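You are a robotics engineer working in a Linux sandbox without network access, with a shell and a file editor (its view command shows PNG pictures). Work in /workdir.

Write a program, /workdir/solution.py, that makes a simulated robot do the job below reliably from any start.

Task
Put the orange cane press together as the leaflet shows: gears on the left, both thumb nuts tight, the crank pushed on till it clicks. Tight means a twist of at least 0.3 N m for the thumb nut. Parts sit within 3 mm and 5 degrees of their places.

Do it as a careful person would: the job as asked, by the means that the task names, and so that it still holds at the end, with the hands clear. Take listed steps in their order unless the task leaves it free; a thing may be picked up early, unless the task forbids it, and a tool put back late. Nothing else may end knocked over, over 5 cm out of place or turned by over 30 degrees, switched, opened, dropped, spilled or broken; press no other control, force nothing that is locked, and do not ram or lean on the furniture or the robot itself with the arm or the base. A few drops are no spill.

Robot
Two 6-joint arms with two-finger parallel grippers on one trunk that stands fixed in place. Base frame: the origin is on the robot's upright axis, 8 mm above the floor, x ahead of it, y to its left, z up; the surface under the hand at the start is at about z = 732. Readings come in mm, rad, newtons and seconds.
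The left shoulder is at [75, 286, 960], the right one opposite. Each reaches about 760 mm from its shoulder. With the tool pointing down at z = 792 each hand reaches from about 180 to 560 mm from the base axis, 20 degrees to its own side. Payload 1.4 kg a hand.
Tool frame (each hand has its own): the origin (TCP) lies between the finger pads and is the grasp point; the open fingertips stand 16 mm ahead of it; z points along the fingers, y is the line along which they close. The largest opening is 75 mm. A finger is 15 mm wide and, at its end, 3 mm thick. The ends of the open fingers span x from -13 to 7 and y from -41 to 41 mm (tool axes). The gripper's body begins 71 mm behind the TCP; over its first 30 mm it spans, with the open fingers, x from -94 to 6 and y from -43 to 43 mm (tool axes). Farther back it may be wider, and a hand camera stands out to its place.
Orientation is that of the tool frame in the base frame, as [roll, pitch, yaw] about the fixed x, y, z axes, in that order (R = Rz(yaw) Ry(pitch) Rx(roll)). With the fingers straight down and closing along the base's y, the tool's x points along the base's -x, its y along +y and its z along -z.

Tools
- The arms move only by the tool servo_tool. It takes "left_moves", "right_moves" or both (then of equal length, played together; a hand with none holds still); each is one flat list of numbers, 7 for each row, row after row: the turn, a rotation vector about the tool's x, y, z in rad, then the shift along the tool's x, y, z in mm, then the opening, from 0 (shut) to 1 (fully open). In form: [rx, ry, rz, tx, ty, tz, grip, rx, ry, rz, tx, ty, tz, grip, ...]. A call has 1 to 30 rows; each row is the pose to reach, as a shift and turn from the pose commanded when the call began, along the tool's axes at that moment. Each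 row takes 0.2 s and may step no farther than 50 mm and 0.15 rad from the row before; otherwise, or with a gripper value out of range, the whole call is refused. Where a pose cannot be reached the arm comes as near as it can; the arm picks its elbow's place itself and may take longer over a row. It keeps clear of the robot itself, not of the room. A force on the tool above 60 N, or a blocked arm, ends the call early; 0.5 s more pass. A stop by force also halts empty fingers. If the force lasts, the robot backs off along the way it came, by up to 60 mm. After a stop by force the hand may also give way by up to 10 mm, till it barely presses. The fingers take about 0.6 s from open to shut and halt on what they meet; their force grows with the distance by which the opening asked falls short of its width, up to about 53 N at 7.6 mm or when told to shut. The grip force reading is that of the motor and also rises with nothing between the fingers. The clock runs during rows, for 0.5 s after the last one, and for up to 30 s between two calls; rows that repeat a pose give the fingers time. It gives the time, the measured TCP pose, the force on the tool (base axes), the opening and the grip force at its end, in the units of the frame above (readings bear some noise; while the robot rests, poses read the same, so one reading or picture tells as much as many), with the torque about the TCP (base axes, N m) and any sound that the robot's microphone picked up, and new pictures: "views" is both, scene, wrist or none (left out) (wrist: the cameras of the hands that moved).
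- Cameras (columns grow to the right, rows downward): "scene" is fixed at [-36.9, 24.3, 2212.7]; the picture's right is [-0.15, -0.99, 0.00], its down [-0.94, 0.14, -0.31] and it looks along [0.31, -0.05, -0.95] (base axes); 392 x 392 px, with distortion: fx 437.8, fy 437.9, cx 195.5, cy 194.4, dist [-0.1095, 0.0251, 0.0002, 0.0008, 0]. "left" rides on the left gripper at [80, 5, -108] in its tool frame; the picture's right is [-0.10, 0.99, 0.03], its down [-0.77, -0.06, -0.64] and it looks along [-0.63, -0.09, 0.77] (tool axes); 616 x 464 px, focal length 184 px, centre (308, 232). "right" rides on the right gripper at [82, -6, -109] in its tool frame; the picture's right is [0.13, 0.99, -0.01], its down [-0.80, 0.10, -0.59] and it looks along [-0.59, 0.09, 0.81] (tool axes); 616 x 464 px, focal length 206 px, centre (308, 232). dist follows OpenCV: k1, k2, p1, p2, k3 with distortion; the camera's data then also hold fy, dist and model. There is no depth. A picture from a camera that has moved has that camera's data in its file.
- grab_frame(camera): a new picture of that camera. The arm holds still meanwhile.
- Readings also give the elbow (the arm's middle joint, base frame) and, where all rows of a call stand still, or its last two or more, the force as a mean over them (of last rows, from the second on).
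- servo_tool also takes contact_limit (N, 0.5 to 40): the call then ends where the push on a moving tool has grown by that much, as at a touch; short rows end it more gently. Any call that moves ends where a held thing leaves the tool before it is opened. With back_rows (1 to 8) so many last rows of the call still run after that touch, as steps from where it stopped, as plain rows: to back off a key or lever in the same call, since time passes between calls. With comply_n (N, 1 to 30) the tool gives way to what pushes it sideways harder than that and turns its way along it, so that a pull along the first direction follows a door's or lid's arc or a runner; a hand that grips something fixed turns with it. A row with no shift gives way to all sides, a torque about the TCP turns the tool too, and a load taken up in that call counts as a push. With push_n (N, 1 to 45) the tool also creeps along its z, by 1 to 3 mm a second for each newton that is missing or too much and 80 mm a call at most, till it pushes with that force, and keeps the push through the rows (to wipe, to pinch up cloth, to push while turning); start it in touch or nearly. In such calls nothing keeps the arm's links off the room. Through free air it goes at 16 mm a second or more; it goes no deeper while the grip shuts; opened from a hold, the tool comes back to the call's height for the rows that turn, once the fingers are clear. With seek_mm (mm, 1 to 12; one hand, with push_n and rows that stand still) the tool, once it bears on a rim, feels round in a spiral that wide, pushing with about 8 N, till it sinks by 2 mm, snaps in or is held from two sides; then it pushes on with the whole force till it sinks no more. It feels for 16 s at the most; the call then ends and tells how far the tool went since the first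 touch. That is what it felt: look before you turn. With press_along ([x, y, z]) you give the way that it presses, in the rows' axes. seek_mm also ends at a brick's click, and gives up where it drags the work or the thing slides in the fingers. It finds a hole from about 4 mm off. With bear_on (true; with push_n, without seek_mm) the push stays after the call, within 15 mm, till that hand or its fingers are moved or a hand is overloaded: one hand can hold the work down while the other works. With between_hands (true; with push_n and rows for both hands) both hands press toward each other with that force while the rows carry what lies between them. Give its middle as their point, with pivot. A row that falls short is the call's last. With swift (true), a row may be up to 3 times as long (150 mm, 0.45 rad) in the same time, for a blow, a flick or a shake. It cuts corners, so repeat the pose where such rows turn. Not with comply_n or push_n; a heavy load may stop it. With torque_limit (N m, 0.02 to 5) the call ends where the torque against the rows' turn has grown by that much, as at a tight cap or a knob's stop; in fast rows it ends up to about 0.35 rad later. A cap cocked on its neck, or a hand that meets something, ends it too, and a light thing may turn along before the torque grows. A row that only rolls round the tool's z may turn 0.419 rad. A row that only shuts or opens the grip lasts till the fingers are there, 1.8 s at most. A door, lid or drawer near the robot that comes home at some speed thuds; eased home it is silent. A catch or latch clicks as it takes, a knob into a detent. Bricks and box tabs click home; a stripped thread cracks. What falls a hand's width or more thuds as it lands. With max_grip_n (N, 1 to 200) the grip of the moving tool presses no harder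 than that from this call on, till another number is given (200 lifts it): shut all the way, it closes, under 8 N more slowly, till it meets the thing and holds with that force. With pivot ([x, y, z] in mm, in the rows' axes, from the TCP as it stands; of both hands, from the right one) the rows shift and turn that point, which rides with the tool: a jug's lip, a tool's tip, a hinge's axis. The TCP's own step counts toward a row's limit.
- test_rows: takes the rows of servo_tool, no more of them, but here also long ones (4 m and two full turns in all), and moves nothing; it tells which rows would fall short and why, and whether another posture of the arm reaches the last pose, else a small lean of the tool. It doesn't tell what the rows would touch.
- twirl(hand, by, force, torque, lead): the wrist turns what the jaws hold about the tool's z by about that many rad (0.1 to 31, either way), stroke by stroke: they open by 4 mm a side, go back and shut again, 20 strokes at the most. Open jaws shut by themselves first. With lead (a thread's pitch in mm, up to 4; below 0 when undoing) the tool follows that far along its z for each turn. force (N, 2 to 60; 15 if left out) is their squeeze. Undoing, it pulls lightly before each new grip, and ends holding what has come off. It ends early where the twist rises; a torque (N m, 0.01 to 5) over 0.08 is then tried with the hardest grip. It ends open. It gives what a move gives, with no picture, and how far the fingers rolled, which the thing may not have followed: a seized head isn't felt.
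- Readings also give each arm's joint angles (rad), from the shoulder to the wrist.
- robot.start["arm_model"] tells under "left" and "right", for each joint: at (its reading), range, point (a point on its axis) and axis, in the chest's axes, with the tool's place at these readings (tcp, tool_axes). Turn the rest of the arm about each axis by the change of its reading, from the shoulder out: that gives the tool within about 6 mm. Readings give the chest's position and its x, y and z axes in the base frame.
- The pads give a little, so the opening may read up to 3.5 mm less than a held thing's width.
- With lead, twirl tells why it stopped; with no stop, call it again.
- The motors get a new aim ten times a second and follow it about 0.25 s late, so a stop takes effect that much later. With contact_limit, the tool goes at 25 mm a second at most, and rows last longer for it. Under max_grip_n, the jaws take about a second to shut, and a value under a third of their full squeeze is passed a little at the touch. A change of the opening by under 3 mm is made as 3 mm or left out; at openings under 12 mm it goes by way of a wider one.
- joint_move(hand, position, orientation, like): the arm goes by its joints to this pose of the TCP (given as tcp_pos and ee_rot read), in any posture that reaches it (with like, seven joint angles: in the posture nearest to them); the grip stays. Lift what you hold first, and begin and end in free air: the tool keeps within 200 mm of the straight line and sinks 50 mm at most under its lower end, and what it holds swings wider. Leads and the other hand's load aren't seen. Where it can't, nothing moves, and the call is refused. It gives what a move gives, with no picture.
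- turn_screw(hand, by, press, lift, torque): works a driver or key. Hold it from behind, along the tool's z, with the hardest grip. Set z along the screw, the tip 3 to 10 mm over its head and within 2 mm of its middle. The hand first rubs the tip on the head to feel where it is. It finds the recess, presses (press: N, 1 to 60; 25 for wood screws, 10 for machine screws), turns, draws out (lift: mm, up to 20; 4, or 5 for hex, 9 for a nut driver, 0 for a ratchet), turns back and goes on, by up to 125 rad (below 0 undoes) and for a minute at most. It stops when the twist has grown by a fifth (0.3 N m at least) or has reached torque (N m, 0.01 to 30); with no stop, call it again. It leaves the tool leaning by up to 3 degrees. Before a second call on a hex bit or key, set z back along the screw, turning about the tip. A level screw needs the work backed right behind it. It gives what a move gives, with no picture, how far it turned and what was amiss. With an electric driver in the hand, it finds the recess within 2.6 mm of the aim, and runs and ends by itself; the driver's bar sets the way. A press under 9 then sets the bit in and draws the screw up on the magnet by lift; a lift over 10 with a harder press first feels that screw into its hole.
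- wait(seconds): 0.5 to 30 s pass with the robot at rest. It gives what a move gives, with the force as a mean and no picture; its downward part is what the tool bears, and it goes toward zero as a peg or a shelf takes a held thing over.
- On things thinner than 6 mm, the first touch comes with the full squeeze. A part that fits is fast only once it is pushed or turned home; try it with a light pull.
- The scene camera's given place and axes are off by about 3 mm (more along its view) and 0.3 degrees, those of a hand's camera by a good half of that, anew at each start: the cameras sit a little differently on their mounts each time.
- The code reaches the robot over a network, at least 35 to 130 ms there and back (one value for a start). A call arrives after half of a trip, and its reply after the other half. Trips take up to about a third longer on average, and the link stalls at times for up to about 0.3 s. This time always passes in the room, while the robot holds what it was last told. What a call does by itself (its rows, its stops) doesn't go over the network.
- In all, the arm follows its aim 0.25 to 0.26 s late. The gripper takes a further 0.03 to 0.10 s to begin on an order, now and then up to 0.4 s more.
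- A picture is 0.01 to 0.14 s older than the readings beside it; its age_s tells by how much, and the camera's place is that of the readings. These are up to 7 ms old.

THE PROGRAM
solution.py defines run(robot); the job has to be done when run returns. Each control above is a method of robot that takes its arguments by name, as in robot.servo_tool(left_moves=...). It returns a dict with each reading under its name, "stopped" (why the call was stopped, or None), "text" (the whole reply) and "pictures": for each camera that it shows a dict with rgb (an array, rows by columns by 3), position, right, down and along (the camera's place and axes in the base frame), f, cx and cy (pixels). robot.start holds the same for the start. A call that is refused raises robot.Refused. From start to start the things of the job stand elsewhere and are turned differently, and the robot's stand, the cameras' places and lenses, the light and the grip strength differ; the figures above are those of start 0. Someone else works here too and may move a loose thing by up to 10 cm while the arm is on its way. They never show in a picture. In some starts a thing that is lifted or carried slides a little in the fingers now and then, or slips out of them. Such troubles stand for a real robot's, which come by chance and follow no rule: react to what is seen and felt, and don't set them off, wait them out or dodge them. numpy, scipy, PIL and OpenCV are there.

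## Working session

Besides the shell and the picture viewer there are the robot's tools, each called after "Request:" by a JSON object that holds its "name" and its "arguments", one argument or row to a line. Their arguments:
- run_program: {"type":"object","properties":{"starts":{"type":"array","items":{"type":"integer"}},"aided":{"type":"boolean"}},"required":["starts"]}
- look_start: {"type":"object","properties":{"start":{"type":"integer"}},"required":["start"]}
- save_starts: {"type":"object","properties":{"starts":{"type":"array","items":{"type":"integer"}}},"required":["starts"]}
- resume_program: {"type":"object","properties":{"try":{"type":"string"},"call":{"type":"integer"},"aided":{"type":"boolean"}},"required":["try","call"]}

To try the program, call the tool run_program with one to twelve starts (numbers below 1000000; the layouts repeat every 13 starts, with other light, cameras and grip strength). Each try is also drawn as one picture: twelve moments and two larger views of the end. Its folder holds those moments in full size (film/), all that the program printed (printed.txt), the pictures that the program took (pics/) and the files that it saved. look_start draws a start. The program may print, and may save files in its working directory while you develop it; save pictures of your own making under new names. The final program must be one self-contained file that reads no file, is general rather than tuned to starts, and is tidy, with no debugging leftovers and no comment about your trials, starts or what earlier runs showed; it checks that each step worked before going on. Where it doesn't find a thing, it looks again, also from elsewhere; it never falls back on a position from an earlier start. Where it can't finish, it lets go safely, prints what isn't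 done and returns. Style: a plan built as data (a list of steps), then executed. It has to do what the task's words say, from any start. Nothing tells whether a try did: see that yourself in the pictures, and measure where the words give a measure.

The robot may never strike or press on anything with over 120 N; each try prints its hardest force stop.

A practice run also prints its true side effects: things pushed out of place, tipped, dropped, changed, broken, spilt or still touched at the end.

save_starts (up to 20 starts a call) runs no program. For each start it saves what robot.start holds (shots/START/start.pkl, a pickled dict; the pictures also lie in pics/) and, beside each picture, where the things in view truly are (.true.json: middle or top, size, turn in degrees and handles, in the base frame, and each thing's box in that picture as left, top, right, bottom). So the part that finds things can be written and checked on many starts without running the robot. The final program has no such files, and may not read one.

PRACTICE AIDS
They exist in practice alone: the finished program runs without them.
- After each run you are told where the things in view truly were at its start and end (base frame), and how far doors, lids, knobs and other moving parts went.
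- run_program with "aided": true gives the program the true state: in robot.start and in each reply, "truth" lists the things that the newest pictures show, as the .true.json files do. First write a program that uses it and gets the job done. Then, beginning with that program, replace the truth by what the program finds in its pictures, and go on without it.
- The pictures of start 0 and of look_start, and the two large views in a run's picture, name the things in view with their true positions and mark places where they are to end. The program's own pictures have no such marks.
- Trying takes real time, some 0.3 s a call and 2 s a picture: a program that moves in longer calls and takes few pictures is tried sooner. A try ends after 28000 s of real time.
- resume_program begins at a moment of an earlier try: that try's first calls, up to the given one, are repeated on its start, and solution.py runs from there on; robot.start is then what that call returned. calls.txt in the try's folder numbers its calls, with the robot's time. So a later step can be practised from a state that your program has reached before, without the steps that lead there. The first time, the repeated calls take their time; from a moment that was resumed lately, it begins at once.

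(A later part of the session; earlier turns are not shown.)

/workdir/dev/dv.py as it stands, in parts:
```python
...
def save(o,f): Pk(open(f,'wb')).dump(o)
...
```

View /workdir/runs/073_start530/film.png

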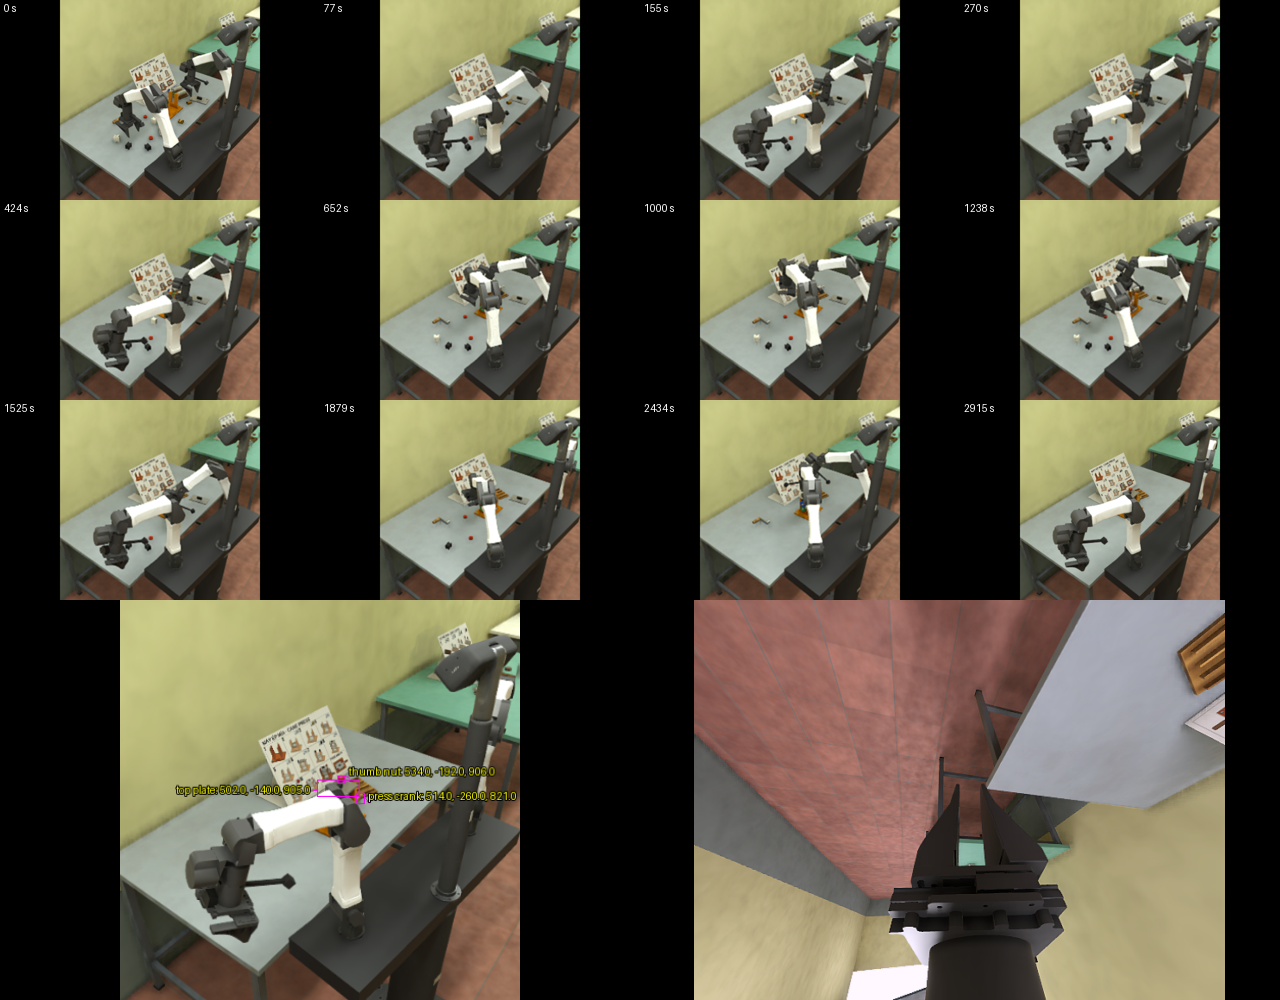

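```bash
cd /workdir && cat runs/073_start530/printed.txt && ls runs/073_start530 && ls runs/073_start530/pics | wc -l && ls runs/073_start530/film && wc -l src/*
```

```text
juice pan: the juice pan did not sit right
left white bearing: the right arm stopped short: stopped in row 7 (right hand): the held thing left the tool; the commanded pose is now the measured one
left white bearing: the white bearing did not find its way in
left white bearing: the white bearing did not find its way in
left white bearing: the white bearing did not find its way in
left white bearing: the white bearing did not find its way in
left white bearing: the white bearing did not find its way in
Not done: black bearing
calls.txt
film
film.png
pics
printed.txt
solution.py
784
00_0s.png
01_77s.png
02_155s.png
03_270s.png
04_424s.png
05_652s.png
06_1000s.png
07_1238s.png
08_1525s.png
09_1879s.png
10_2434s.png
11_2915s.png
   181 src/p1_geometry.py
   208 src/p2_shapes.py
   227 src/p3_vision.py
   103 src/p4_things.py
   209 src/p5_filter.py
   350 src/p6_world.py
   194 src/p7_hand.py
   384 src/p8_planner.py
   564 src/p9_work.py
  2420 total
```

```bash
cd /workdir && ls runs/073_start530/pics | tail -40 && tail -30 runs/073_start530/calls.txt | cut -c1-200 && cat src/p9_work.py
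```

```text
914_left.json
914_left.png
922_right.json
922_right.png
930_right.json
930_right.png
934_left.json
934_left.png
935_right.json
935_right.png
937_left.json
937_left.png
938_right.json
938_right.png
942_left.json
942_left.png
943_right.json
943_right.png
950_left.json
950_left.png
951_right.json
951_right.png
960_right.json
960_right.png
963_right.json
963_right.png
975_right.json
975_right.png
980_left.json
980_left.png
981_right.json
981_right.png
983_left.json
983_left.png
984_right.json
984_right.png
990_left.json
990_left.png
991_right.json
991_right.png
1602 2869.3 s servo_tool
1603 2870.6 s servo_tool
1604 2871.8 s servo_tool
1605 2873.0 s servo_tool
1606 2874.2 s servo_tool
1607 2875.4 s servo_tool
1608 2876.6 s servo_tool
1609 2877.8 s servo_tool
1610 2879.1 s servo_tool
1611 2880.3 s servo_tool
1612 2881.5 s servo_tool
1613 2882.7 s servo_tool
1614 2883.9 s servo_tool
1615 2885.1 s servo_tool
1616 2886.3 s servo_tool
1617 2887.6 s servo_tool
1618 2888.8 s servo_tool
1619 2890.0 s servo_tool
1620 2891.2 s servo_tool
1621 2892.4 s servo_tool
1622 2893.6 s servo_tool
1623 2894.8 s servo_tool
1624 2896.0 s servo_tool
1625 2897.2 s servo_tool
1626 2898.5 s servo_tool
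1627 2899.9 s servo_tool
1628 2901.9 s servo_tool
1629 2908.6 s servo_tool
1630 2910.2 s servo_tool
1631 2914.9 s servo_tool
# ------------------------------------------------------------------------------------- the work

SURVEY = np.array([(-15, 340, 1020, 5), (5, 430, 1060, 28), (35, 420, 1060, 25), (55, 350, 1020, 5)])
SURVEY_CHANGES = ((0, 0, 0, 0), (10, 0, -10, 0), (-10, 0, -10, 0), (5, -70, -20, 0))
MOST_MOVES, MOST_REFITS = 30, 6
TIGHT, FIRM, EMPTY = 0.5, 5, 0.9
GROPING = np.array([0.6 * math.sqrt(k) * turn("z", 2.4 * k)[:2, 0] for k in range(36)])


class Worker:
    """Looks, moves and fetches things. `out` lists the hands that are not parked, in the order in which they came."""

    def __init__(self, robot):
        self.robot, self.belief = robot, Filter()
        self.hands = [Hand(robot, side, self.belief) for side in SIDES]
        self.world = World(self.belief, self.hands, robot.start["pictures"]["scene"])
        self.hands[0].partner, self.hands[1].partner = self.hands[::-1]
        self.out, self.surveys = [], 0

    def scene(self):
        return self.world.scene_view(self.robot.grab_frame(camera="scene")["pictures"]["scene"])

    def begin(self):
        """Lifts both arms and swings them aside."""
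        for hand in self.hands:
            hand.rest_here()
            lifted, parked = hand.q - (0, 0.35, 0, 0, 0, 0), stance(hand.side, *PARKED)
            hand.glide([lifted, np.r_[parked[0], lifted[1:]], parked], opening=FULL_OPENING)
            hand.rest_here()

    def look_around(self):
        """Views of the whole table from all cameras, each time from slightly other places."""
        self.park()
        views, change = [self.scene()], SURVEY_CHANGES[self.surveys % len(SURVEY_CHANGES)]
        self.surveys += 1
        for hand in self.hands:
            self.out.append(hand)
            for place in SURVEY + change:
                hand.glide([stance(hand.side, *place)], opening=FULL_OPENING)
                views.insert(1, self.world.hand_view(hand, hand.picture()))
            hand.glide([stance(hand.side, *place) for place in (SURVEY[2], SURVEY[1], PARKED)])
            self.out.pop()
        return views

    def survey(self, extra=()):
        """Finds the frame, and the parts that are not known yet or no longer where they were, the clearer ones first."""
        world, views = self.world, self.look_around()

        def rating(thing):
            return max(world.observe(view, thing) for view in views) if thing else UNSEEN

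        untouched = world.frame is None
        if untouched:
            ahead = (np.abs(AREA_X - 480) < 230) & (np.abs(AREA_Y) < 350)
            world.frame = (self.surveys == 1 and world.discover(views[:1], FRAME, ahead, FAIR)) or world.discover(views, FRAME, ahead)
            if rating(world.frame) < LIKELY:
                world.things, world.frame = [], None
                raise Setback("the frame is not seen")
            world.find_table_top(views)
        else:
            for thing in [thing for thing in [world.frame] + world.loose_things() if rating(thing) < LIKELY and thing.kind.grips]:
                world.distrust(thing.pose(), 0.85)
                world.forget(thing)
        wanted = ON_THE_TABLE + extra
        for least, kind in itertools.product((FAIR, 0), wanted):
            if len(world.find(kind)) < wanted.count(kind):
                thing = world.discover(views, kind, world.odds * world.trust, least, kind.rests + kind.falls * (not untouched))
                if thing and rating(thing) < (SURE if kind in extra else UNSEEN):
                    world.forget(thing)
                elif thing:
                    thing.has_fallen = not untouched
                    thing.doubt = NO_DOUBT * thing.pose()[2, 2] * (1 if untouched else 0.25)
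            if kind is BLUE and untouched and not world.find(REST):
                world.find_rest(views)

    def travel(self, hand, q, opening=None):
        """Takes a hand to a posture by a clear way. Fingers that have no room to open do so at its end."""
        room = Room(self.world, hand, beside=[hand.partner.q])
        if opening and opening > hand.width + 1 and room.arm_clearance(hand.q, opening)[0] < 8:
            self.travel(hand, q)
            return hand.grip(opening)
        route = [hand.q, *room.route(q, hand.width if opening is None else opening)]
        hand.glide(route[1:], 35 if hand.opening else 14, opening)
        hand.weigh(route[-2])

    def go(self, hand, tool, opening=None, alone=True):
        """Takes a hand to a tool pose; if it is to be alone, the other one makes room first."""
        if alone:
            self.park(but=hand)
        self.out += [hand] * (hand not in self.out)
        self.travel(hand, hand.joints(tool), opening)

    def park(self, but=None):
        while self.out not in ([], [but]):
            self.travel(self.out[-1], stance(self.out[-1].side, *PARKED))
            self.out.pop()

    def look(self, hand, subject=None):
        """Takes a picture with a hand's camera and learns from the things near it, but for the subject."""
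        world = self.world
        view = world.hand_view(hand, hand.picture())
        hand.forget_views()
        world.take_bearings(view, hand)
        for thing in world.loose_things():
            if thing is not subject and norm(origin(thing.pose() - view.pose())) < 330:
                self.belief.loosen(thing.place, world.lying(thing.place.value, 0.7, 0.02))
                world.observe(view, thing, 0.5)
        return view

    def watch(self, hand, thing, beside=None):
        """Takes a hand to where its camera sees a thing well, alone or beside the other one at these postures."""
        hand.tried.append(best_view(self.world, hand, thing, beside))
        self.go(hand, hand.tried[-1], FULL_OPENING, not beside)

    def look_at_load(self, thing, afresh=False):
        """Sees how a thing sits in the fingers, as it may have slid; `afresh`, also which way up it is."""
        views = [self.look(hand, thing) for hand in self.out[::-1]]
        if not self.world.track(views, thing, twist_spread((0.4, 0.1, 0.4), (0.004, 0.012, 0.004), inv(thing.place.value))):
            raise Setback(f"the {thing.kind.name} is not seen in the fingers")
        if afresh and self.world.proves_flipped(views[0], thing):
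            raise Setback(f"the {thing.kind.name} is the other way up")

    def make_sure(self, hand, thing, tool):
        """Looks whether a thing is still at its place. Gives a tool pose at the thing, set right by that look."""
        world, grip = self.world, inv(thing.pose()) @ tool
        if world.confirm(self.look(hand, thing), thing) < LIKELY:
            world.distrust(thing.pose(), 0.6)
            world.forget(thing)
            raise Setback(f"the {thing.kind.name} is gone")
        if np.abs(difference(thing.pose() @ grip, tool) / tolerance(15, 15, 15, 14)).max() > 1:
            raise Setback(f"the {thing.kind.name} is not where it was")
        return thing.pose() @ grip

    def drag(self, thing, hand, tool, stroke):
        """Moves a thing that cannot be gripped where it lies, with the fingertips on top of it."""
        hand.tried.append(tool)
        self.go(hand, raised(tool, 40 * Z), 0)
        tool = self.make_sure(hand, thing, tool)
        hand.slide(raised(tool, 10 * Z), mm=5)
        hand.settle(raised(tool, 6 * Z), tolerance(3, 3, 4, 3), tries=5)
        hand.rake(tool, stroke, 5)
        place = raised(thing.place.value, stroke - IDLE_WAY * unit(stroke))
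        self.belief.reset(thing.place, place, self.world.lying(place, 10, 0.2))
        self.world.confirm(self.look(hand, thing), thing)

    def seize(self, hand, thing, tool, way, grip, width):
        """Comes down a way to a tool pose at a thing and shuts the fingers on it."""
        opening = opening_for(width)
        hand.glide(hand.line(hand.pose(), raised(tool, 40 * unit(way))), 12, opening)
        hand.glide(hand.line(hand.pose(), raised(tool, 5 * Z)), 4, contact_limit=1.5 * LIGHT_TOUCH)
        if norm(origin(hand.pose() - tool)) < 22:
            hand.settle(raised(tool, 4 * Z), tolerance(1.5, 1.5, 4, 2), tries=4)
            hand.settle(tool, tolerance(2, 2, 1.3, 2.5), tries=5)
        arrived = np.abs(difference(hand.pose(), tool) / tolerance(6, 6, 6.5, 7)).max() < 1
        if arrived:
            hand.grip(0)
        if not max(EMPTY, width - 3.5) < hand.width < width + 1.5:
            hand.grip(opening)
            hand.slide(raised(tool, way))
            raise Setback(f"the fingers {'missed' if arrived else 'did not get to'} the {thing.kind.name}")
        place = twist(untwist(inv(hand.pose()) @ tool) * (1, 0, 1, 0, 1, 0)) @ inv(grip)
        self.world.hand_over(thing, hand, place, twist_spread((2.5, 0.7, 2.5), (0.015, 0.02, 0.015), inv(place)))
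        hand.bear(thing.kind.weight, apply(place, [thing.kind.balance])[0])

    def pick(self, thing, planner):
        """Takes a thing from the table."""
        choice = planner.best_grip(thing, self.out[:1])
        if choice is None:
            return self.drag(thing, *planner.best_pull(thing))
        hand, tool, grip, width = choice
        hand.tried.append(tool)
        above = raised(tool, way_out(tool))
        self.go(hand, above, FULL_OPENING if Room(self.world, hand).crowding(above, 0 * Z, FULL_OPENING) < 0.5 else opening_for(width))
        self.seize(hand, thing, self.make_sure(hand, thing, tool), way_out(tool), grip, width)
        thing.home, thing.grip, thing.last_hold = thing.pose(), inv(thing.place.value), None
        hand.slide(raised(hand.pose(), way_out(tool)))

    def lay(self, hand, thing, spot, pose):
        """Lowers the held thing to a pose below it, by touch, and lets it drop onto the spot."""
        world = self.world
        hand.feel(between(hand.pose(), pose @ inv(thing.place.value), 2))
        place = shift(*origin(thing.pose() - pose)[:2]) @ inv(world.table.pose()) @ spot
        hand.release(20)
        world.hand_over(thing, world.table, place, world.lying(place, 3, 0.08))
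        hand.slide(raised(hand.pose(), way_out(hand.pose())))

    def set_down(self, hand, thing, spot, tool):
        pose, corners = tool @ thing.place.value, self.world.scale * thing.kind.shape.corners
        pose = shift(z=apply(spot, corners)[:, 2].min() - apply(pose, corners)[:, 2].min()) @ pose
        self.go(hand, raised(pose, 45 * Z) @ inv(thing.place.value))
        self.look_at_load(thing)
        hand.feel(between(hand.pose(), raised(pose, 10 * Z) @ inv(thing.place.value), 4))
        if hand.settle(raised(pose, 7 * Z), tolerance(4, 4, 4, 1.5), thing.place.value, tries=3) > 2.5:
            self.world.distrust(spot, 0.9)
            hand.slide(raised(hand.pose(), 30 * Z))
            raise Setback("something lies in the way")
        self.lay(hand, thing, spot, pose)

    def put_back(self, thing):
        """Lays the held thing where it was taken from."""
        thing.place.value = inv(thing.grip)
        self.go(thing.carrier, raised(thing.home, way_out(thing.home @ thing.grip)) @ thing.grip)
        self.lay(thing.carrier, thing, thing.home, thing.home)

    def enter(self, hand, thing, step, release):
        """Brings the held thing into the mouth of its seat; if it meets the rim, tries a little aside.

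        Gives its poses on the way in, by the way that is left.
        """
        world, mouth = self.world, step.entry

        def on_way(left, aside=0.0):
            way = max(left - step.drops[release], 0) * step.direction + aside
            return world.frame.pose() @ world.sized(raised(step.releases[release], way))

        tools = np.array([on_way(left) for left in (0, step.entry, step.entry + step.hover)]) @ inv(thing.place.value)
        hand.tried.append(tools[0])
        self.go(hand, tools[-1])
        with contextlib.suppress(Setback):
            margins = np.array([15 * Z, 20 * SIDES[hand.side] * Y, -50 * tools[0, :3, 2]])
            self.watch(hand.partner, thing, list(hand.joints(raised(tools[:, None], margins).reshape(-1, 4, 4))))
        self.look_at_load(thing, afresh=True)
        for aside in step.play * GROPING[:step.tries] @ [X, np.cross(X, step.direction)]:
            hand.slide(*(on_way(mouth + spare, aside) @ inv(thing.place.value) for spare in (12, 9)))
            axes = world.frame.pose()[:3, :3]
            turns, tangent = hand.arc(axes @ step.direction, thing.place.value)
            axes += np.outer(tangent - axes @ step.direction, step.direction)
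            for _ in range(3):
                self.look_at_load(thing)
                before = thing.pose()
                miss = hand.settle(raised(on_way(mouth, aside), 7 * tangent), step.aim, thing.place.value, axes)
                if miss < 1 and norm(origin(thing.pose() - before)) < 6:
                    break
            for beyond in (0, 6):
                hand.swing(turns * (step.entry - step.probe - beyond - self.way_left(thing, step)))
                depth = step.entry - self.way_left(thing, step)
                if depth > 0.7 * step.probe:
                    return on_way
            mouth = step.entry - np.clip(depth - 3, -2.5, 2.5)
        hand.slide(on_way(step.entry + step.hover) @ inv(thing.place.value))
        raise Setback(f"the {thing.kind.name} did not find its way in")

    def way_left(self, thing, step):
        """How far a thing is from its seat along the way in, going by its foremost corner."""
        world, corners = self.world, thing.kind.shape.corners
        now = apply(world.sized(inv(world.frame.pose()) @ thing.pose(), -1), corners)
        return (now @ step.direction).min() - (apply(step.seat, corners) @ step.direction).min()

    def let_go(self, hand, thing, pose):
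        hand.release(12)

    def shove_home(self, hand, thing, pose):
< truncated lines 323-341 >
...eft_at = (step.entry + step.hover - drop) * Z, inv(step.seat) @ raised(step.releases[release], step.retake - drop * Z)
        thing.last_hold = thing.last_hold or (hand, self.world.sized(left_at) @ grip, way, grip, hand.width)
        on_way, stops, snags = self.enter(hand, thing, step, release), [*step.stops, drop], 0
        while snags < 3:
            hand.feel(between(hand.pose(), on_way(stops[0]) @ inv(thing.place.value), 3))
            left = self.way_left(thing, step) + 2
            if left > stops[0] + 8:
                snags, stops[-1] = snags + 1, step.drops.max()
            else:
                left = stops.pop(0)
                if not stops:
                    step.let_go(self, hand, thing, on_way(drop))
                    return self.leave(hand, thing, step, way)
            with contextlib.suppress(Setback):
                self.look_at_load(thing)
            hand.settle(on_way(left), tolerance(0.8, 0.7, 2.5, 1.0), thing.place.value, self.world.frame.pose(), 5)
        hand.slide(on_way(step.entry + step.hover) @ inv(thing.place.value))
        raise Setback(f"the {thing.kind.name} did not go in")

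    def push_on(self, hand, thing, step, release):
        """Slides the held crank onto its shaft and pushes ever harder till it clicks.

        A light pull tries it; then light pushes bring the roller back to the middle of its play.
        """
        def left_after(*forces):
            for force in forces:
                hand.push(force * inwards, hub)
            return self.way_left(thing, step)

        on_way, clicks = self.enter(hand, thing, step, release), hand.clicks
        inwards, hub = -self.world.frame.pose()[:3, :3] @ step.direction, thing.place.value
        for force, (x, z) in zip(range(3, 60, 3), np.vstack([0 * GROPING[:6], 6 * GROPING])):
            if hand.clicks == clicks and (force < 10 or self.way_left(thing, step) < 6):
                hand.push(force * inwards, hub @ shift(x, 0, z))
        innermost, pulled = left_after(10, 4, 0), left_after(-3, -4)
        if hand.clicks == clicks or pulled > 11:
            hand.feel(between(hand.pose(), on_way(step.entry + step.hover) @ inv(hub), 4))
            if self.way_left(thing, step) > step.entry:
                raise Setback(f"the {thing.kind.name} did not click")
        for force in np.arange(1.2, 6, 0.2):
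            if left_after(force, 0) < innermost + 0.6 * ROLLER_PLAY:
                break
        thing.fitted = True
        hand.release(12)
        self.leave(hand, thing, step, -50 * hand.pose()[:3, 2])

    def take_out(self, thing, step):
        """Takes a thing out of the frame about as it was put in. Tells whether the fingers can get at it."""
        hand, approach, way, grip, width = thing.last_hold
        room, offsets = Room(self.world, hand, thing), np.stack(grid((0, -4, 4), (0, -4, 4), (0, 3)), -1)
        tools = raised(thing.pose() @ approach, offsets)
        _, choice = cheapest(2 * norm(offsets), lambda i: room.crowding(tools[i], way, width + 6))
        if choice is None:
            return False
        tool, approach = tools[choice], inv(thing.pose()) @ tools[choice]
        self.go(hand, raised(tool, way), opening_for(width))
        self.look(hand)
        self.seize(hand, thing, thing.pose() @ approach, way, grip, width)
        hand.slide(raised(tool, way))
        return True

    def ease_in(self, pan, step):
        """Nudges a pan that rests on a stop, so that it drops between the stops. If it is amiss otherwise, it is taken out."""
        world = self.world
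        x, _, z, _, pitch, _ = difference(pan.place.value, world.sized(step.seat))
        way = (math.copysign(17, pitch - x * DEG / 2) - x) * world.frame.pose()[:3, 0]
        on_stop = z < 9 and (abs(x) > step.within[0] or z > step.within[2] or abs(pitch) > step.within[4])
        choice = on_stop and best_hook(world, pan, way)
        if not choice:
            return self.take_out(pan, step)
        hand, hook = choice[0], inv(pan.pose()) @ choice[1]
        self.go(hand, raised(pan.pose() @ hook, 40 * Z), 0)
        self.look(hand)
        hand.settle(raised(pan.pose() @ hook, 40 * Z), tolerance(1.5, 1.5, 4, 2), tries=4)
        hand.rake(pan.pose() @ hook, way, 1.5)
        return True

    def inspect(self, thing, step):
        """Looks for a thing on the way to its seat, from ever more sides if in doubt. Tells whether it is seen to sit amiss."""
        world, seat, errors = self.world, self.world.sized(step.seat), []
        places = raised(seat, np.vstack([np.arange(0, step.entry, 7)[:, None] * step.direction, *step.astray]))
        for count, hand in enumerate(2 * sorted(self.hands, key=lambda hand: hand not in self.out[:1]), 1):
            with contextlib.suppress(Setback):
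                self.watch(hand, thing)
                if world.locate([self.look(hand, thing)], thing, places, lambda _: spread(step.slack)) >= LIKELY:
                    errors.append(difference(thing.place.value, seat))
            seen = 2 * len(errors) >= count
            if seen and count >= step.looks and np.abs(np.median(errors, 0) / step.within).max() < 1:
                return False
        if seen:
            thing.place.value = displaced(seat, np.median(errors, 0))
        else:
            self.survey((thing.kind,))
            if len(world.find(thing.kind)) > ON_THE_TABLE.count(thing.kind):
                world.forget(thing)
                raise Setback(f"the {thing.kind.name} has fallen out")
        return seen

    def check_seat(self, thing, step):
        """Makes sure that a thing has come to its seat, and mends that if not."""
        thing.amiss = self.inspect(thing, step)
        thing.refits += thing.amiss
        if thing.amiss and thing.refits <= MOST_REFITS and step.mend(self, thing, step):
            raise Setback(f"the {thing.kind.name} did not sit right")
        self.world.hand_over(thing, self.world.frame, self.world.sized(step.seat), twist_spread(0.5, 0.01))
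        thing.fitted = True

    def screw_down(self, nut, step):
        """Turns a nut down its stud, stroke by stroke, till it sits on the plate and is firm.

        Each stroke in a row that is soon stopped adds to its firmness; one that stalls or shows the twist, once more.
        A nut that has had twice its turns is as firm as the pads can make it.
        """
        world, seat = self.world, self.world.sized(step.seat)
        hand, stroke = best_stroke(world, world.frame.pose() @ seat, nut)
        world.hand_over(nut, world.frame, raised(seat, THREAD_LENGTH * Z), twist_spread((0.4, 0.4, 4), (0.01, 0.01, 0.2)))
        hand.tried.append(nut.pose() @ stroke[0])
        self.go(hand, raised(hand.tried[-1], way_out(hand.tried[-1], 35)), opening_for(NUT_WIDTH))
        firmness = misses = 0
        for _ in range(round(4 * math.pi * THREAD_LENGTH / THREAD_PITCH / STROKE_STEP / (len(stroke) - 1))):
            self.belief.loosen(nut.place, twist_spread((0, 0, 1), (0, 0, 0.1)))
            misses += world.observe(self.look(hand, nut), nut) < LIKELY
            height = max(0, (nut.place.value - seat)[2, 3])
            if firmness >= FIRM or misses > 3:
                break
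            tools = world.frame.pose() @ raised(seat, height * Z) @ stroke
            hand.slide(tools[0])
            if hand.settle(tools[0], tolerance(2, 2, 1.5, 3), tries=6) > 3:
                break
            hand.grip(0)
            gripped, before = abs(hand.width - NUT_WIDTH * world.scale) < 4, hand.pose()
            stopped = gripped and not hand.rub(tools[1:], 5 * (height > 6), torque_limit=TIGHT)
            turned = difference(before, hand.pose())[5] / DEG if stopped else np.inf
            signs = int(turned < 38) + int(turned < 11 or -hand.torque[2] > 0.8 * TIGHT)
            firmness = firmness + signs if signs else 0
            misses += 2 * (not gripped)
            hand.grip(opening_for(NUT_WIDTH))
            path = hand.joints(tools)
            hand.glide(path[norm(path - hand.q).argmin()::-1], 50)
        else:
            firmness = FIRM
        hand.slide(raised(hand.pose(), way_out(hand.pose(), 35)))
        nut.fitted = firmness >= FIRM and height < 3
        if not nut.fitted:
            self.inspect(nut, step)
            raise Setback("the nut did not go down tight")

    def advance(self, step, planner):
        """Does the next thing that the step needs. Tells whether the step is done."""
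        world = self.world
        parts = [thing for thing in world.find(step.kind) if not thing.fitted]
        if not parts:
            raise Setback(f"no {step.kind.name} is seen")
        thing = min(parts, key=lambda part: (part.carrier is world.table, norm(origin(part.pose() - world.frame.pose()))))
        if thing.carrier is world.table:
            self.pick(thing, planner)
        elif thing.carrier is world.frame:
            step.finish(self, thing, step)
        else:
            try:
                self.look_at_load(thing, afresh=True)
                release, spot = planner.best_place(thing)
            except Setback:
                self.put_back(thing)
                raise
            if spot is None:
                step.fit(self, thing.carrier, thing, step, release)
            else:
                self.set_down(thing.carrier, thing, *spot)
        return thing.fitted

    def held_things(self):
        return [thing for thing in self.world.things if thing.carrier in self.hands]

    def take_stock(self, step, in_doubt):
        """Looks for what has slipped from the fingers, and over the table if in doubt or if no part for the step is known."""
        world, seat = self.world, self.world.sized(step.seat)
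        for thing in self.held_things():
            if thing.carrier.opening or thing.carrier.width <= EMPTY:
                thing.carrier.release(12)
                if thing.last_hold and norm(origin(world.frame.pose() @ seat - thing.pose())[:2]) < 30:
                    world.hand_over(thing, world.frame, seat, twist_spread(1.5, 0.03))
                    self.inspect(thing, step)
                else:
                    world.forget(thing)
                    self.survey()
        if (in_doubt and not self.held_things()) or all(thing.fitted for thing in world.find(step.kind)):
            self.survey()

    def carry_out(self, step):
        planner, in_a_row = None, 0
        for hand in self.hands:
            hand.tried.clear()
        for _ in range(MOST_MOVES):
            try:
                self.take_stock(step, in_a_row % 3 == 2)
                planner = planner or Planner(self.world, step)
                if self.advance(step, planner):
                    return True
                in_a_row = 0
            except (Setback, self.robot.Refused) as setback:
                in_a_row += 1
                print(f"{step.title}: {setback}")
        for thing in self.held_things():
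            with contextlib.suppress(Setback, self.robot.Refused):
                self.put_back(thing)
        return False


# ------------------------------------------------------------------------------------- the plan

@dataclass(eq=False)
class Step:
    """One part to fit. It comes to its `seat` in the frame against `direction`, and meets its guides `entry` before.

    It is lined up there within `aim`, held in one of the `attitudes`, and let go one of the `drops` short of the seat,
    with room for a `shove`. Then it is looked for along that way and at the places `astray` from the seat, give or take
    `slack`; if it is not `within` these limits of the seat, that is mended.
    """
    title: str
    kind: Kind
    seat: np.ndarray
    attitudes: np.ndarray
    entry: float
    aim: np.ndarray
    play: float
    hover: float = 38
    drops: tuple = (0,)
    direction: tuple = (0, 0, 1)
    stops: tuple = ()
    shove: float = 0
    retake: tuple = (0, 0, 0)
    within: tuple = tuple(tolerance(4, 4, 5, 7))
    slack: tuple = tuple(tolerance(1.5, 1.5, 2.5, 2.3))
    looks: int = 1
    astray: tuple = ()
    probe: float = 8
    tries: int = 12
    fit: callable = Worker.lower_in
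    let_go: callable = Worker.let_go
    finish: callable = Worker.check_seat
    mend: callable = Worker.take_out

    def __post_init__(self):
        self.direction = np.array(self.direction, float)
        which, self.drops = grid(np.arange(len(self.attitudes)), self.drops)
        self.releases = raised(self.seat @ self.attitudes[which], self.drops[:, None] * self.direction)


EITHER_WAY = turn("z", np.array([0, math.pi]))
FAR_EDGE_UP = np.vstack([shift(-PAN_EDGE - 6) @ turn("y", -tilt * DEG) @ shift(PAN_EDGE) @ EITHER_WAY for tilt in (25, 30, 35, 40)])


def bearing_steps(kind, height, drops):
    return [Step(f"{side} {kind.name}", kind, shift(0, -SIDES[side] * CHEEK_Y, height), EITHER_WAY, POST_TOP - height,
                 tolerance(0.9, 0.45, 3.5, (1.8, 1.8, 1.0)), 1.0, drops=drops) for side in SIDES]


def roller_step(kind, height):
    return Step(kind.name, kind, shift(z=height), turn("y", ANY_TURN), POST_TOP + 22 - height, tolerance(2.5, 1.5, 5, 1.5), 2.0, 30, (1, 5), stops=(30,))


def nut_step(side):
    seat = shift(SIDES[side] * STUD_X, -SIDES[side] * CHEEK_Y, POST_TOP + PLATE_THICKNESS)
    return Step(f"{side} thumb nut", NUT, seat, turn("z", ANY_TURN), STUD_TOP - seat[2, 3], tolerance(0.4, 0.4, 3.5, (1.5, 1.5, 8)), 0.8, 25,
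                (THREAD_LENGTH,), finish=Worker.screw_down)


PLAN = [
    Step("juice pan", PAN, shift(z=BASE_TOP), FAR_EDGE_UP, POST_TOP - BASE_TOP - 9, tolerance(3.0, 1.2, 5, 1.5), 2.0, 25,
         (7,), stops=(60, 16), probe=14, shove=20, retake=(13, 0, 3), let_go=Worker.shove_home, mend=Worker.ease_in,
         astray=tuple((side * x, 0, 3.5) for side in (-1, 1) for x in range(11, 60, 7)),
         slack=tolerance(2.5, 1.5, 0.8, (0.6, 2.3, 2.3)), within=tolerance(3.2, 1.3, 1.5, (4, 1.7, 4)), looks=4),
    *bearing_steps(BRASS, SLOT_FOOT, (24, 32, 40, 48, 56, 64)),
    roller_step(GREEN, GREEN_AXIS),
    *bearing_steps(WHITE, GREEN_AXIS, (0, 8, 16, 24, 56)),
    roller_step(BLUE, BLUE_AXIS),
    *bearing_steps(BLACK, BLUE_AXIS, (8, 14)),
    Step("top plate", PLATE, shift(z=POST_TOP), EITHER_WAY, STUD_TOP - POST_TOP, tolerance(0.55, 0.55, 3, (1.3, 1.3, 0.4)), 1.2, 25),
    *map(nut_step, SIDES),
    Step("crank", CRANK, shift(0, 18 - BLUE_END, BLUE_AXIS + 2), turn("y", np.arange(-90, 91, 15) * DEG), 18,
         tolerance(0.4, 3.5, 0.4, (1.2, 5, 1.2)), 1.0, 25, direction=(0, -1, 0), probe=15, tries=36, fit=Worker.push_on),
]


def run(robot):
    worker = Worker(robot)
    with contextlib.suppress(Setback, robot.Refused):
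        worker.begin()
    undone = list(itertools.dropwhile(worker.carry_out, PLAN))
    with contextlib.suppress(Setback, robot.Refused):
        worker.park()
    faults = [thing.kind.name for thing in worker.world.things if thing.fitted and thing.amiss] + [step.title for step in undone]
    print("Not done: " + ", ".join(faults) if faults else "The press is put together.")
```

```bash
cd /workdir && ls runs/073_start530/pics | grep png | sort -n | awk '{printf "%s ", $0}' | tail -c 3500; echo; ls dev; sed -n 1,40p runs/073_start530/calls.txt | cut -c1-160
```

```text
29_left.png 530_right.png 536_left.png 537_right.png 542_left.png 543_right.png 545_left.png 546_right.png 550_left.png 551_right.png 556_left.png 557_right.png 562_left.png 563_right.png 569_left.png 570_right.png 575_left.png 576_right.png 584_left.png 585_right.png 588_left.png 589_right.png 594_left.png 595_right.png 603_left.png 604_right.png 610_left.png 611_right.png 615_left.png 616_right.png 623_left.png 624_right.png 630_left.png 631_right.png 636_left.png 637_right.png 640_left.png 641_right.png 645_left.png 646_right.png 650_left.png 651_right.png 653_left.png 654_right.png 662_left.png 663_right.png 668_left.png 669_right.png 675_left.png 676_right.png 683_left.png 684_right.png 689_left.png 690_right.png 695_left.png 696_right.png 704_left.png 705_right.png 709_left.png 710_right.png 714_left.png 715_right.png 723_left.png 724_right.png 730_left.png 731_right.png 739_left.png 740_right.png 743_left.png 744_right.png 748_left.png 749_right.png 754_left.png 755_right.png 757_left.png 758_right.png 763_left.png 764_right.png 773_left.png 774_right.png 779_left.png 780_right.png 785_left.png 786_right.png 790_left.png 791_right.png 796_left.png 797_right.png 803_left.png 804_right.png 815_left.png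 816_right.png 825_left.png 826_right.png 830_left.png 831_right.png 833_left.png 834_right.png 840_left.png 841_right.png 849_left.png 850_right.png 857_left.png 858_right.png 865_left.png 866_right.png 869_right.png 876_left.png 884_left.png 889_right.png 890_left.png 892_right.png 893_left.png 903_left.png 905_left.png 911_left.png 914_left.png 922_right.png 930_right.png 934_left.png 935_right.png 937_left.png 938_right.png 942_left.png 943_right.png 950_left.png 951_right.png 960_right.png 963_right.png 975_right.png 980_left.png 981_right.png 983_left.png 984_right.png 990_left.png 991_right.png 1000_right.png 1003_left.png 1011_left.png 1014_left.png 1021_right.png 1029_right.png 1033_left.png 1034_right.png 1036_left.png 1037_right.png 1046_left.png 1047_right.png 1059_left.png 1060_right.png 1068_left.png 1069_right.png 1074_left.png 1075_right.png 1085_right.png 1090_left.png 1094_right.png 1098_left.png 1100_left.png 1107_left.png 1110_left.png 1117_right.png 1126_right.png 1131_left.png 1132_right.png 1134_left.png 1135_right.png 1146_right.png 1148_right.png 1154_right.png 1158_left.png 1159_right.png 1161_left.png 1162_right.png 1173_right.png 1175_right.png 1183_right.png 1187_left.png 1188_right.png 1190_left.png 1191_right.png 1200_left.png 1201_right.png 1210_left.png 1211_right.png 1220_left.png 1221_right.png 1236_right.png 1244_right.png 1250_right.png 1257_right.png 1263_right.png 1270_right.png 1277_right.png 1289_right.png 1297_right.png 1303_right.png 1309_right.png 1315_right.png 1323_right.png 1329_right.png 1336_right.png 1343_right.png 1349_right.png 1357_right.png 1365_right.png 1375_right.png 1383_right.png 1394_right.png 1397_right.png 1408_right.png 1413_left.png 1414_right.png 1416_left.png 1417_right.png 1425_right.png 1434_right.png 1444_right.png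 1451_right.png 1458_right.png 1465_right.png 1472_right.png 1479_right.png 1491_right.png 1501_right.png 1509_right.png 1517_right.png 1523_right.png 1530_right.png 1538_right.png 1544_right.png 1551_right.png 1557_right.png 1567_right.png 1576_right.png 1582_right.png 1591_right.png 1599_right.png 1610_right.png 1619_right.png 1623_left.png 1630_left.png 1633_left.png 1641_right.png 1652_right.png 1658_left.png 1659_right.png 1661_left.png 1662_right.png 
__pycache__
a.txt
b.txt
bad1.pkl
bad2.pkl
be0.py
build.py
c1.py
cal0.py
cfg.py
ck.py
ck2.py
ck3.py
ckf.py
ckv.pkl
ckv.py
ckv2.py
ckv3.pkl
ckv3.py
cl.py
crop.py
crop0.py
drift.py
drift2.py
dv.py
e.py
e1.py
ec.py
ed.py
fin.py
flip.py
flip2.py
fr0.py
fr1.pkl
fr1.py
gm.py
gr0.py
harness.py
k0.py
kin0.py
lag.py
lay.py
lf.py
lg
ly2.py
mkobs.py
mkobs2.py
mont.py
nuts.py
nuts2.py
obs014.pkl
obs019.pkl
ov.py
ovn.py
pa0.py
pans.py
pans2.py
pans3.pkl
pans3.py
pans4.py
pans4_0.pkl
pans4_1.pkl
pans5.py
pans6.py
pf.py
pl.py
pl2.py
pl3.py
pl4.py
plf.py
posneg.pkl
press.py
pu.py
pu2.py
pu3.py
pu4.py
pu5.py
pu6.py
pulses.pkl
pv.pkl
pv.py
rnd.py
rnd2.py
rp.py
rs.py
sh0.py
slips.py
sm.py
solution_046.py
solution_056.py
solution_061.py
solution_063.py
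solution_070.py
solution_072.py
src_033
src_036
src_040
src_043
src_044
src_046
src_052
src_056
src_061
src_063
src_070
src_072
sv.out
sv.py
sv2.py
sv3.py
svall.py
sw.py
t1.py
t10.py
t11.py
t12.py
t13.py
t14.py
t147.py
t15.py
t16.py
t2.py
t3.py
t4.py
t5.py
t6.py
t7.py
t8.py
t9.py
te.py
tk.py
to.py
tr.py
tsh.py
tsh2.py
tv.py
tz.py
vis0.py
w0.pkl
w1.pkl
w1.py
w10.pkl
w12.pkl
w2.pkl
w2.py
w3.out
w3.pkl
w3.py
w4.pkl
w4.py
w5.pkl
w5.py
w6.pkl
w6.py
w7.pkl
w7.py
w8.out
w8.pkl
w8.py
w9.pkl
w9.py
z1.py
z2.py
z3.py
zoom.py
1 0.8 s joint_move
2 6.2 s servo_tool
3 7.0 s joint_move
4 7.8 s joint_move
5 13.3 s servo_tool
6 14.1 s joint_move
7 14.2 s grab_frame
8 17.9 s servo_tool
9 18.0 s grab_frame
10 20.1 s servo_tool
11 20.2 s grab_frame
12 22.6 s servo_tool
13 22.7 s grab_frame
14 24.6 s servo_tool
15 24.7 s grab_frame
16 31.5 s servo_tool
17 32.3 s servo_tool
18 35.9 s servo_tool
19 36.0 s grab_frame
20 38.1 s servo_tool
21 38.2 s grab_frame
22 40.6 s servo_tool
23 40.7 s grab_frame
24 42.6 s servo_tool
25 42.7 s grab_frame
26 49.4 s servo_tool
27 50.2 s servo_tool
28 76.8 s servo_tool
29 78.0 s servo_tool
30 78.1 s grab_frame
31 79.7 s servo_tool
32 83.2 s servo_tool
33 84.4 s servo_tool
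34 85.6 s servo_tool
35 86.8 s servo_tool
36 88.9 s servo_tool
37 89.0 s grab_frame
38 96.5 s servo_tool
39 100.3 s servo_tool
40 106.4 s servo_tool
```

```bash
cd /workdir && cat dev/mont.py | head -30; python3 - <<'E'
from PIL import Image, ImageDraw
names="1074_left 1075_right 1085_right 1090_left 1094_right 1098_left 1100_left 1131_left 1132_right 1658_left 1659_right 1662_right".split()
W=Image.new('RGB',(616*3,464*4))
for i,n in enumerate(names):
    im=Image.open(f'runs/073_start530/pics/{n}.png').convert('RGB'); ImageDraw.Draw(im).text((5,5),n,fill=(255,255,0))
    W.paste(im,(616*(i%3),464*(i//3)))
W.save('/tmp/m.png')
E
```

```text
import sys,cv2,numpy as np
# usage: mont.py cols scale [crop x0,y0,x1,y1|-] files...   (hand pictures are turned upright)
cols=int(sys.argv[1]);sc=float(sys.argv[2]);crop=sys.argv[3];ims=[]
for f in sys.argv[4:]:
    im=cv2.imread(f)
    if f.endswith(('left.png','right.png')): im=im[::-1,::-1]
    if crop!='-':
        x0,y0,x1,y1=map(int,crop.split(','));im=im[y0:y1,x0:x1]
    im=cv2.resize(im,None,fx=sc,fy=sc,interpolation=cv2.INTER_CUBIC if sc>1 else cv2.INTER_AREA)
    if ims and im.shape!=ims[0].shape: im=cv2.resize(im,ims[0].shape[1::-1])
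    cv2.putText(im,f.split('/')[-1][:-4],(2,12),0,0.45,(0,255,255));ims.append(im)
while len(ims)%cols: ims.append(ims[0]*0)
cv2.imwrite('/workdir/pics/m.png',np.vstack([np.hstack(ims[i:i+cols]) for i in range(0,len(ims),cols)]))
```

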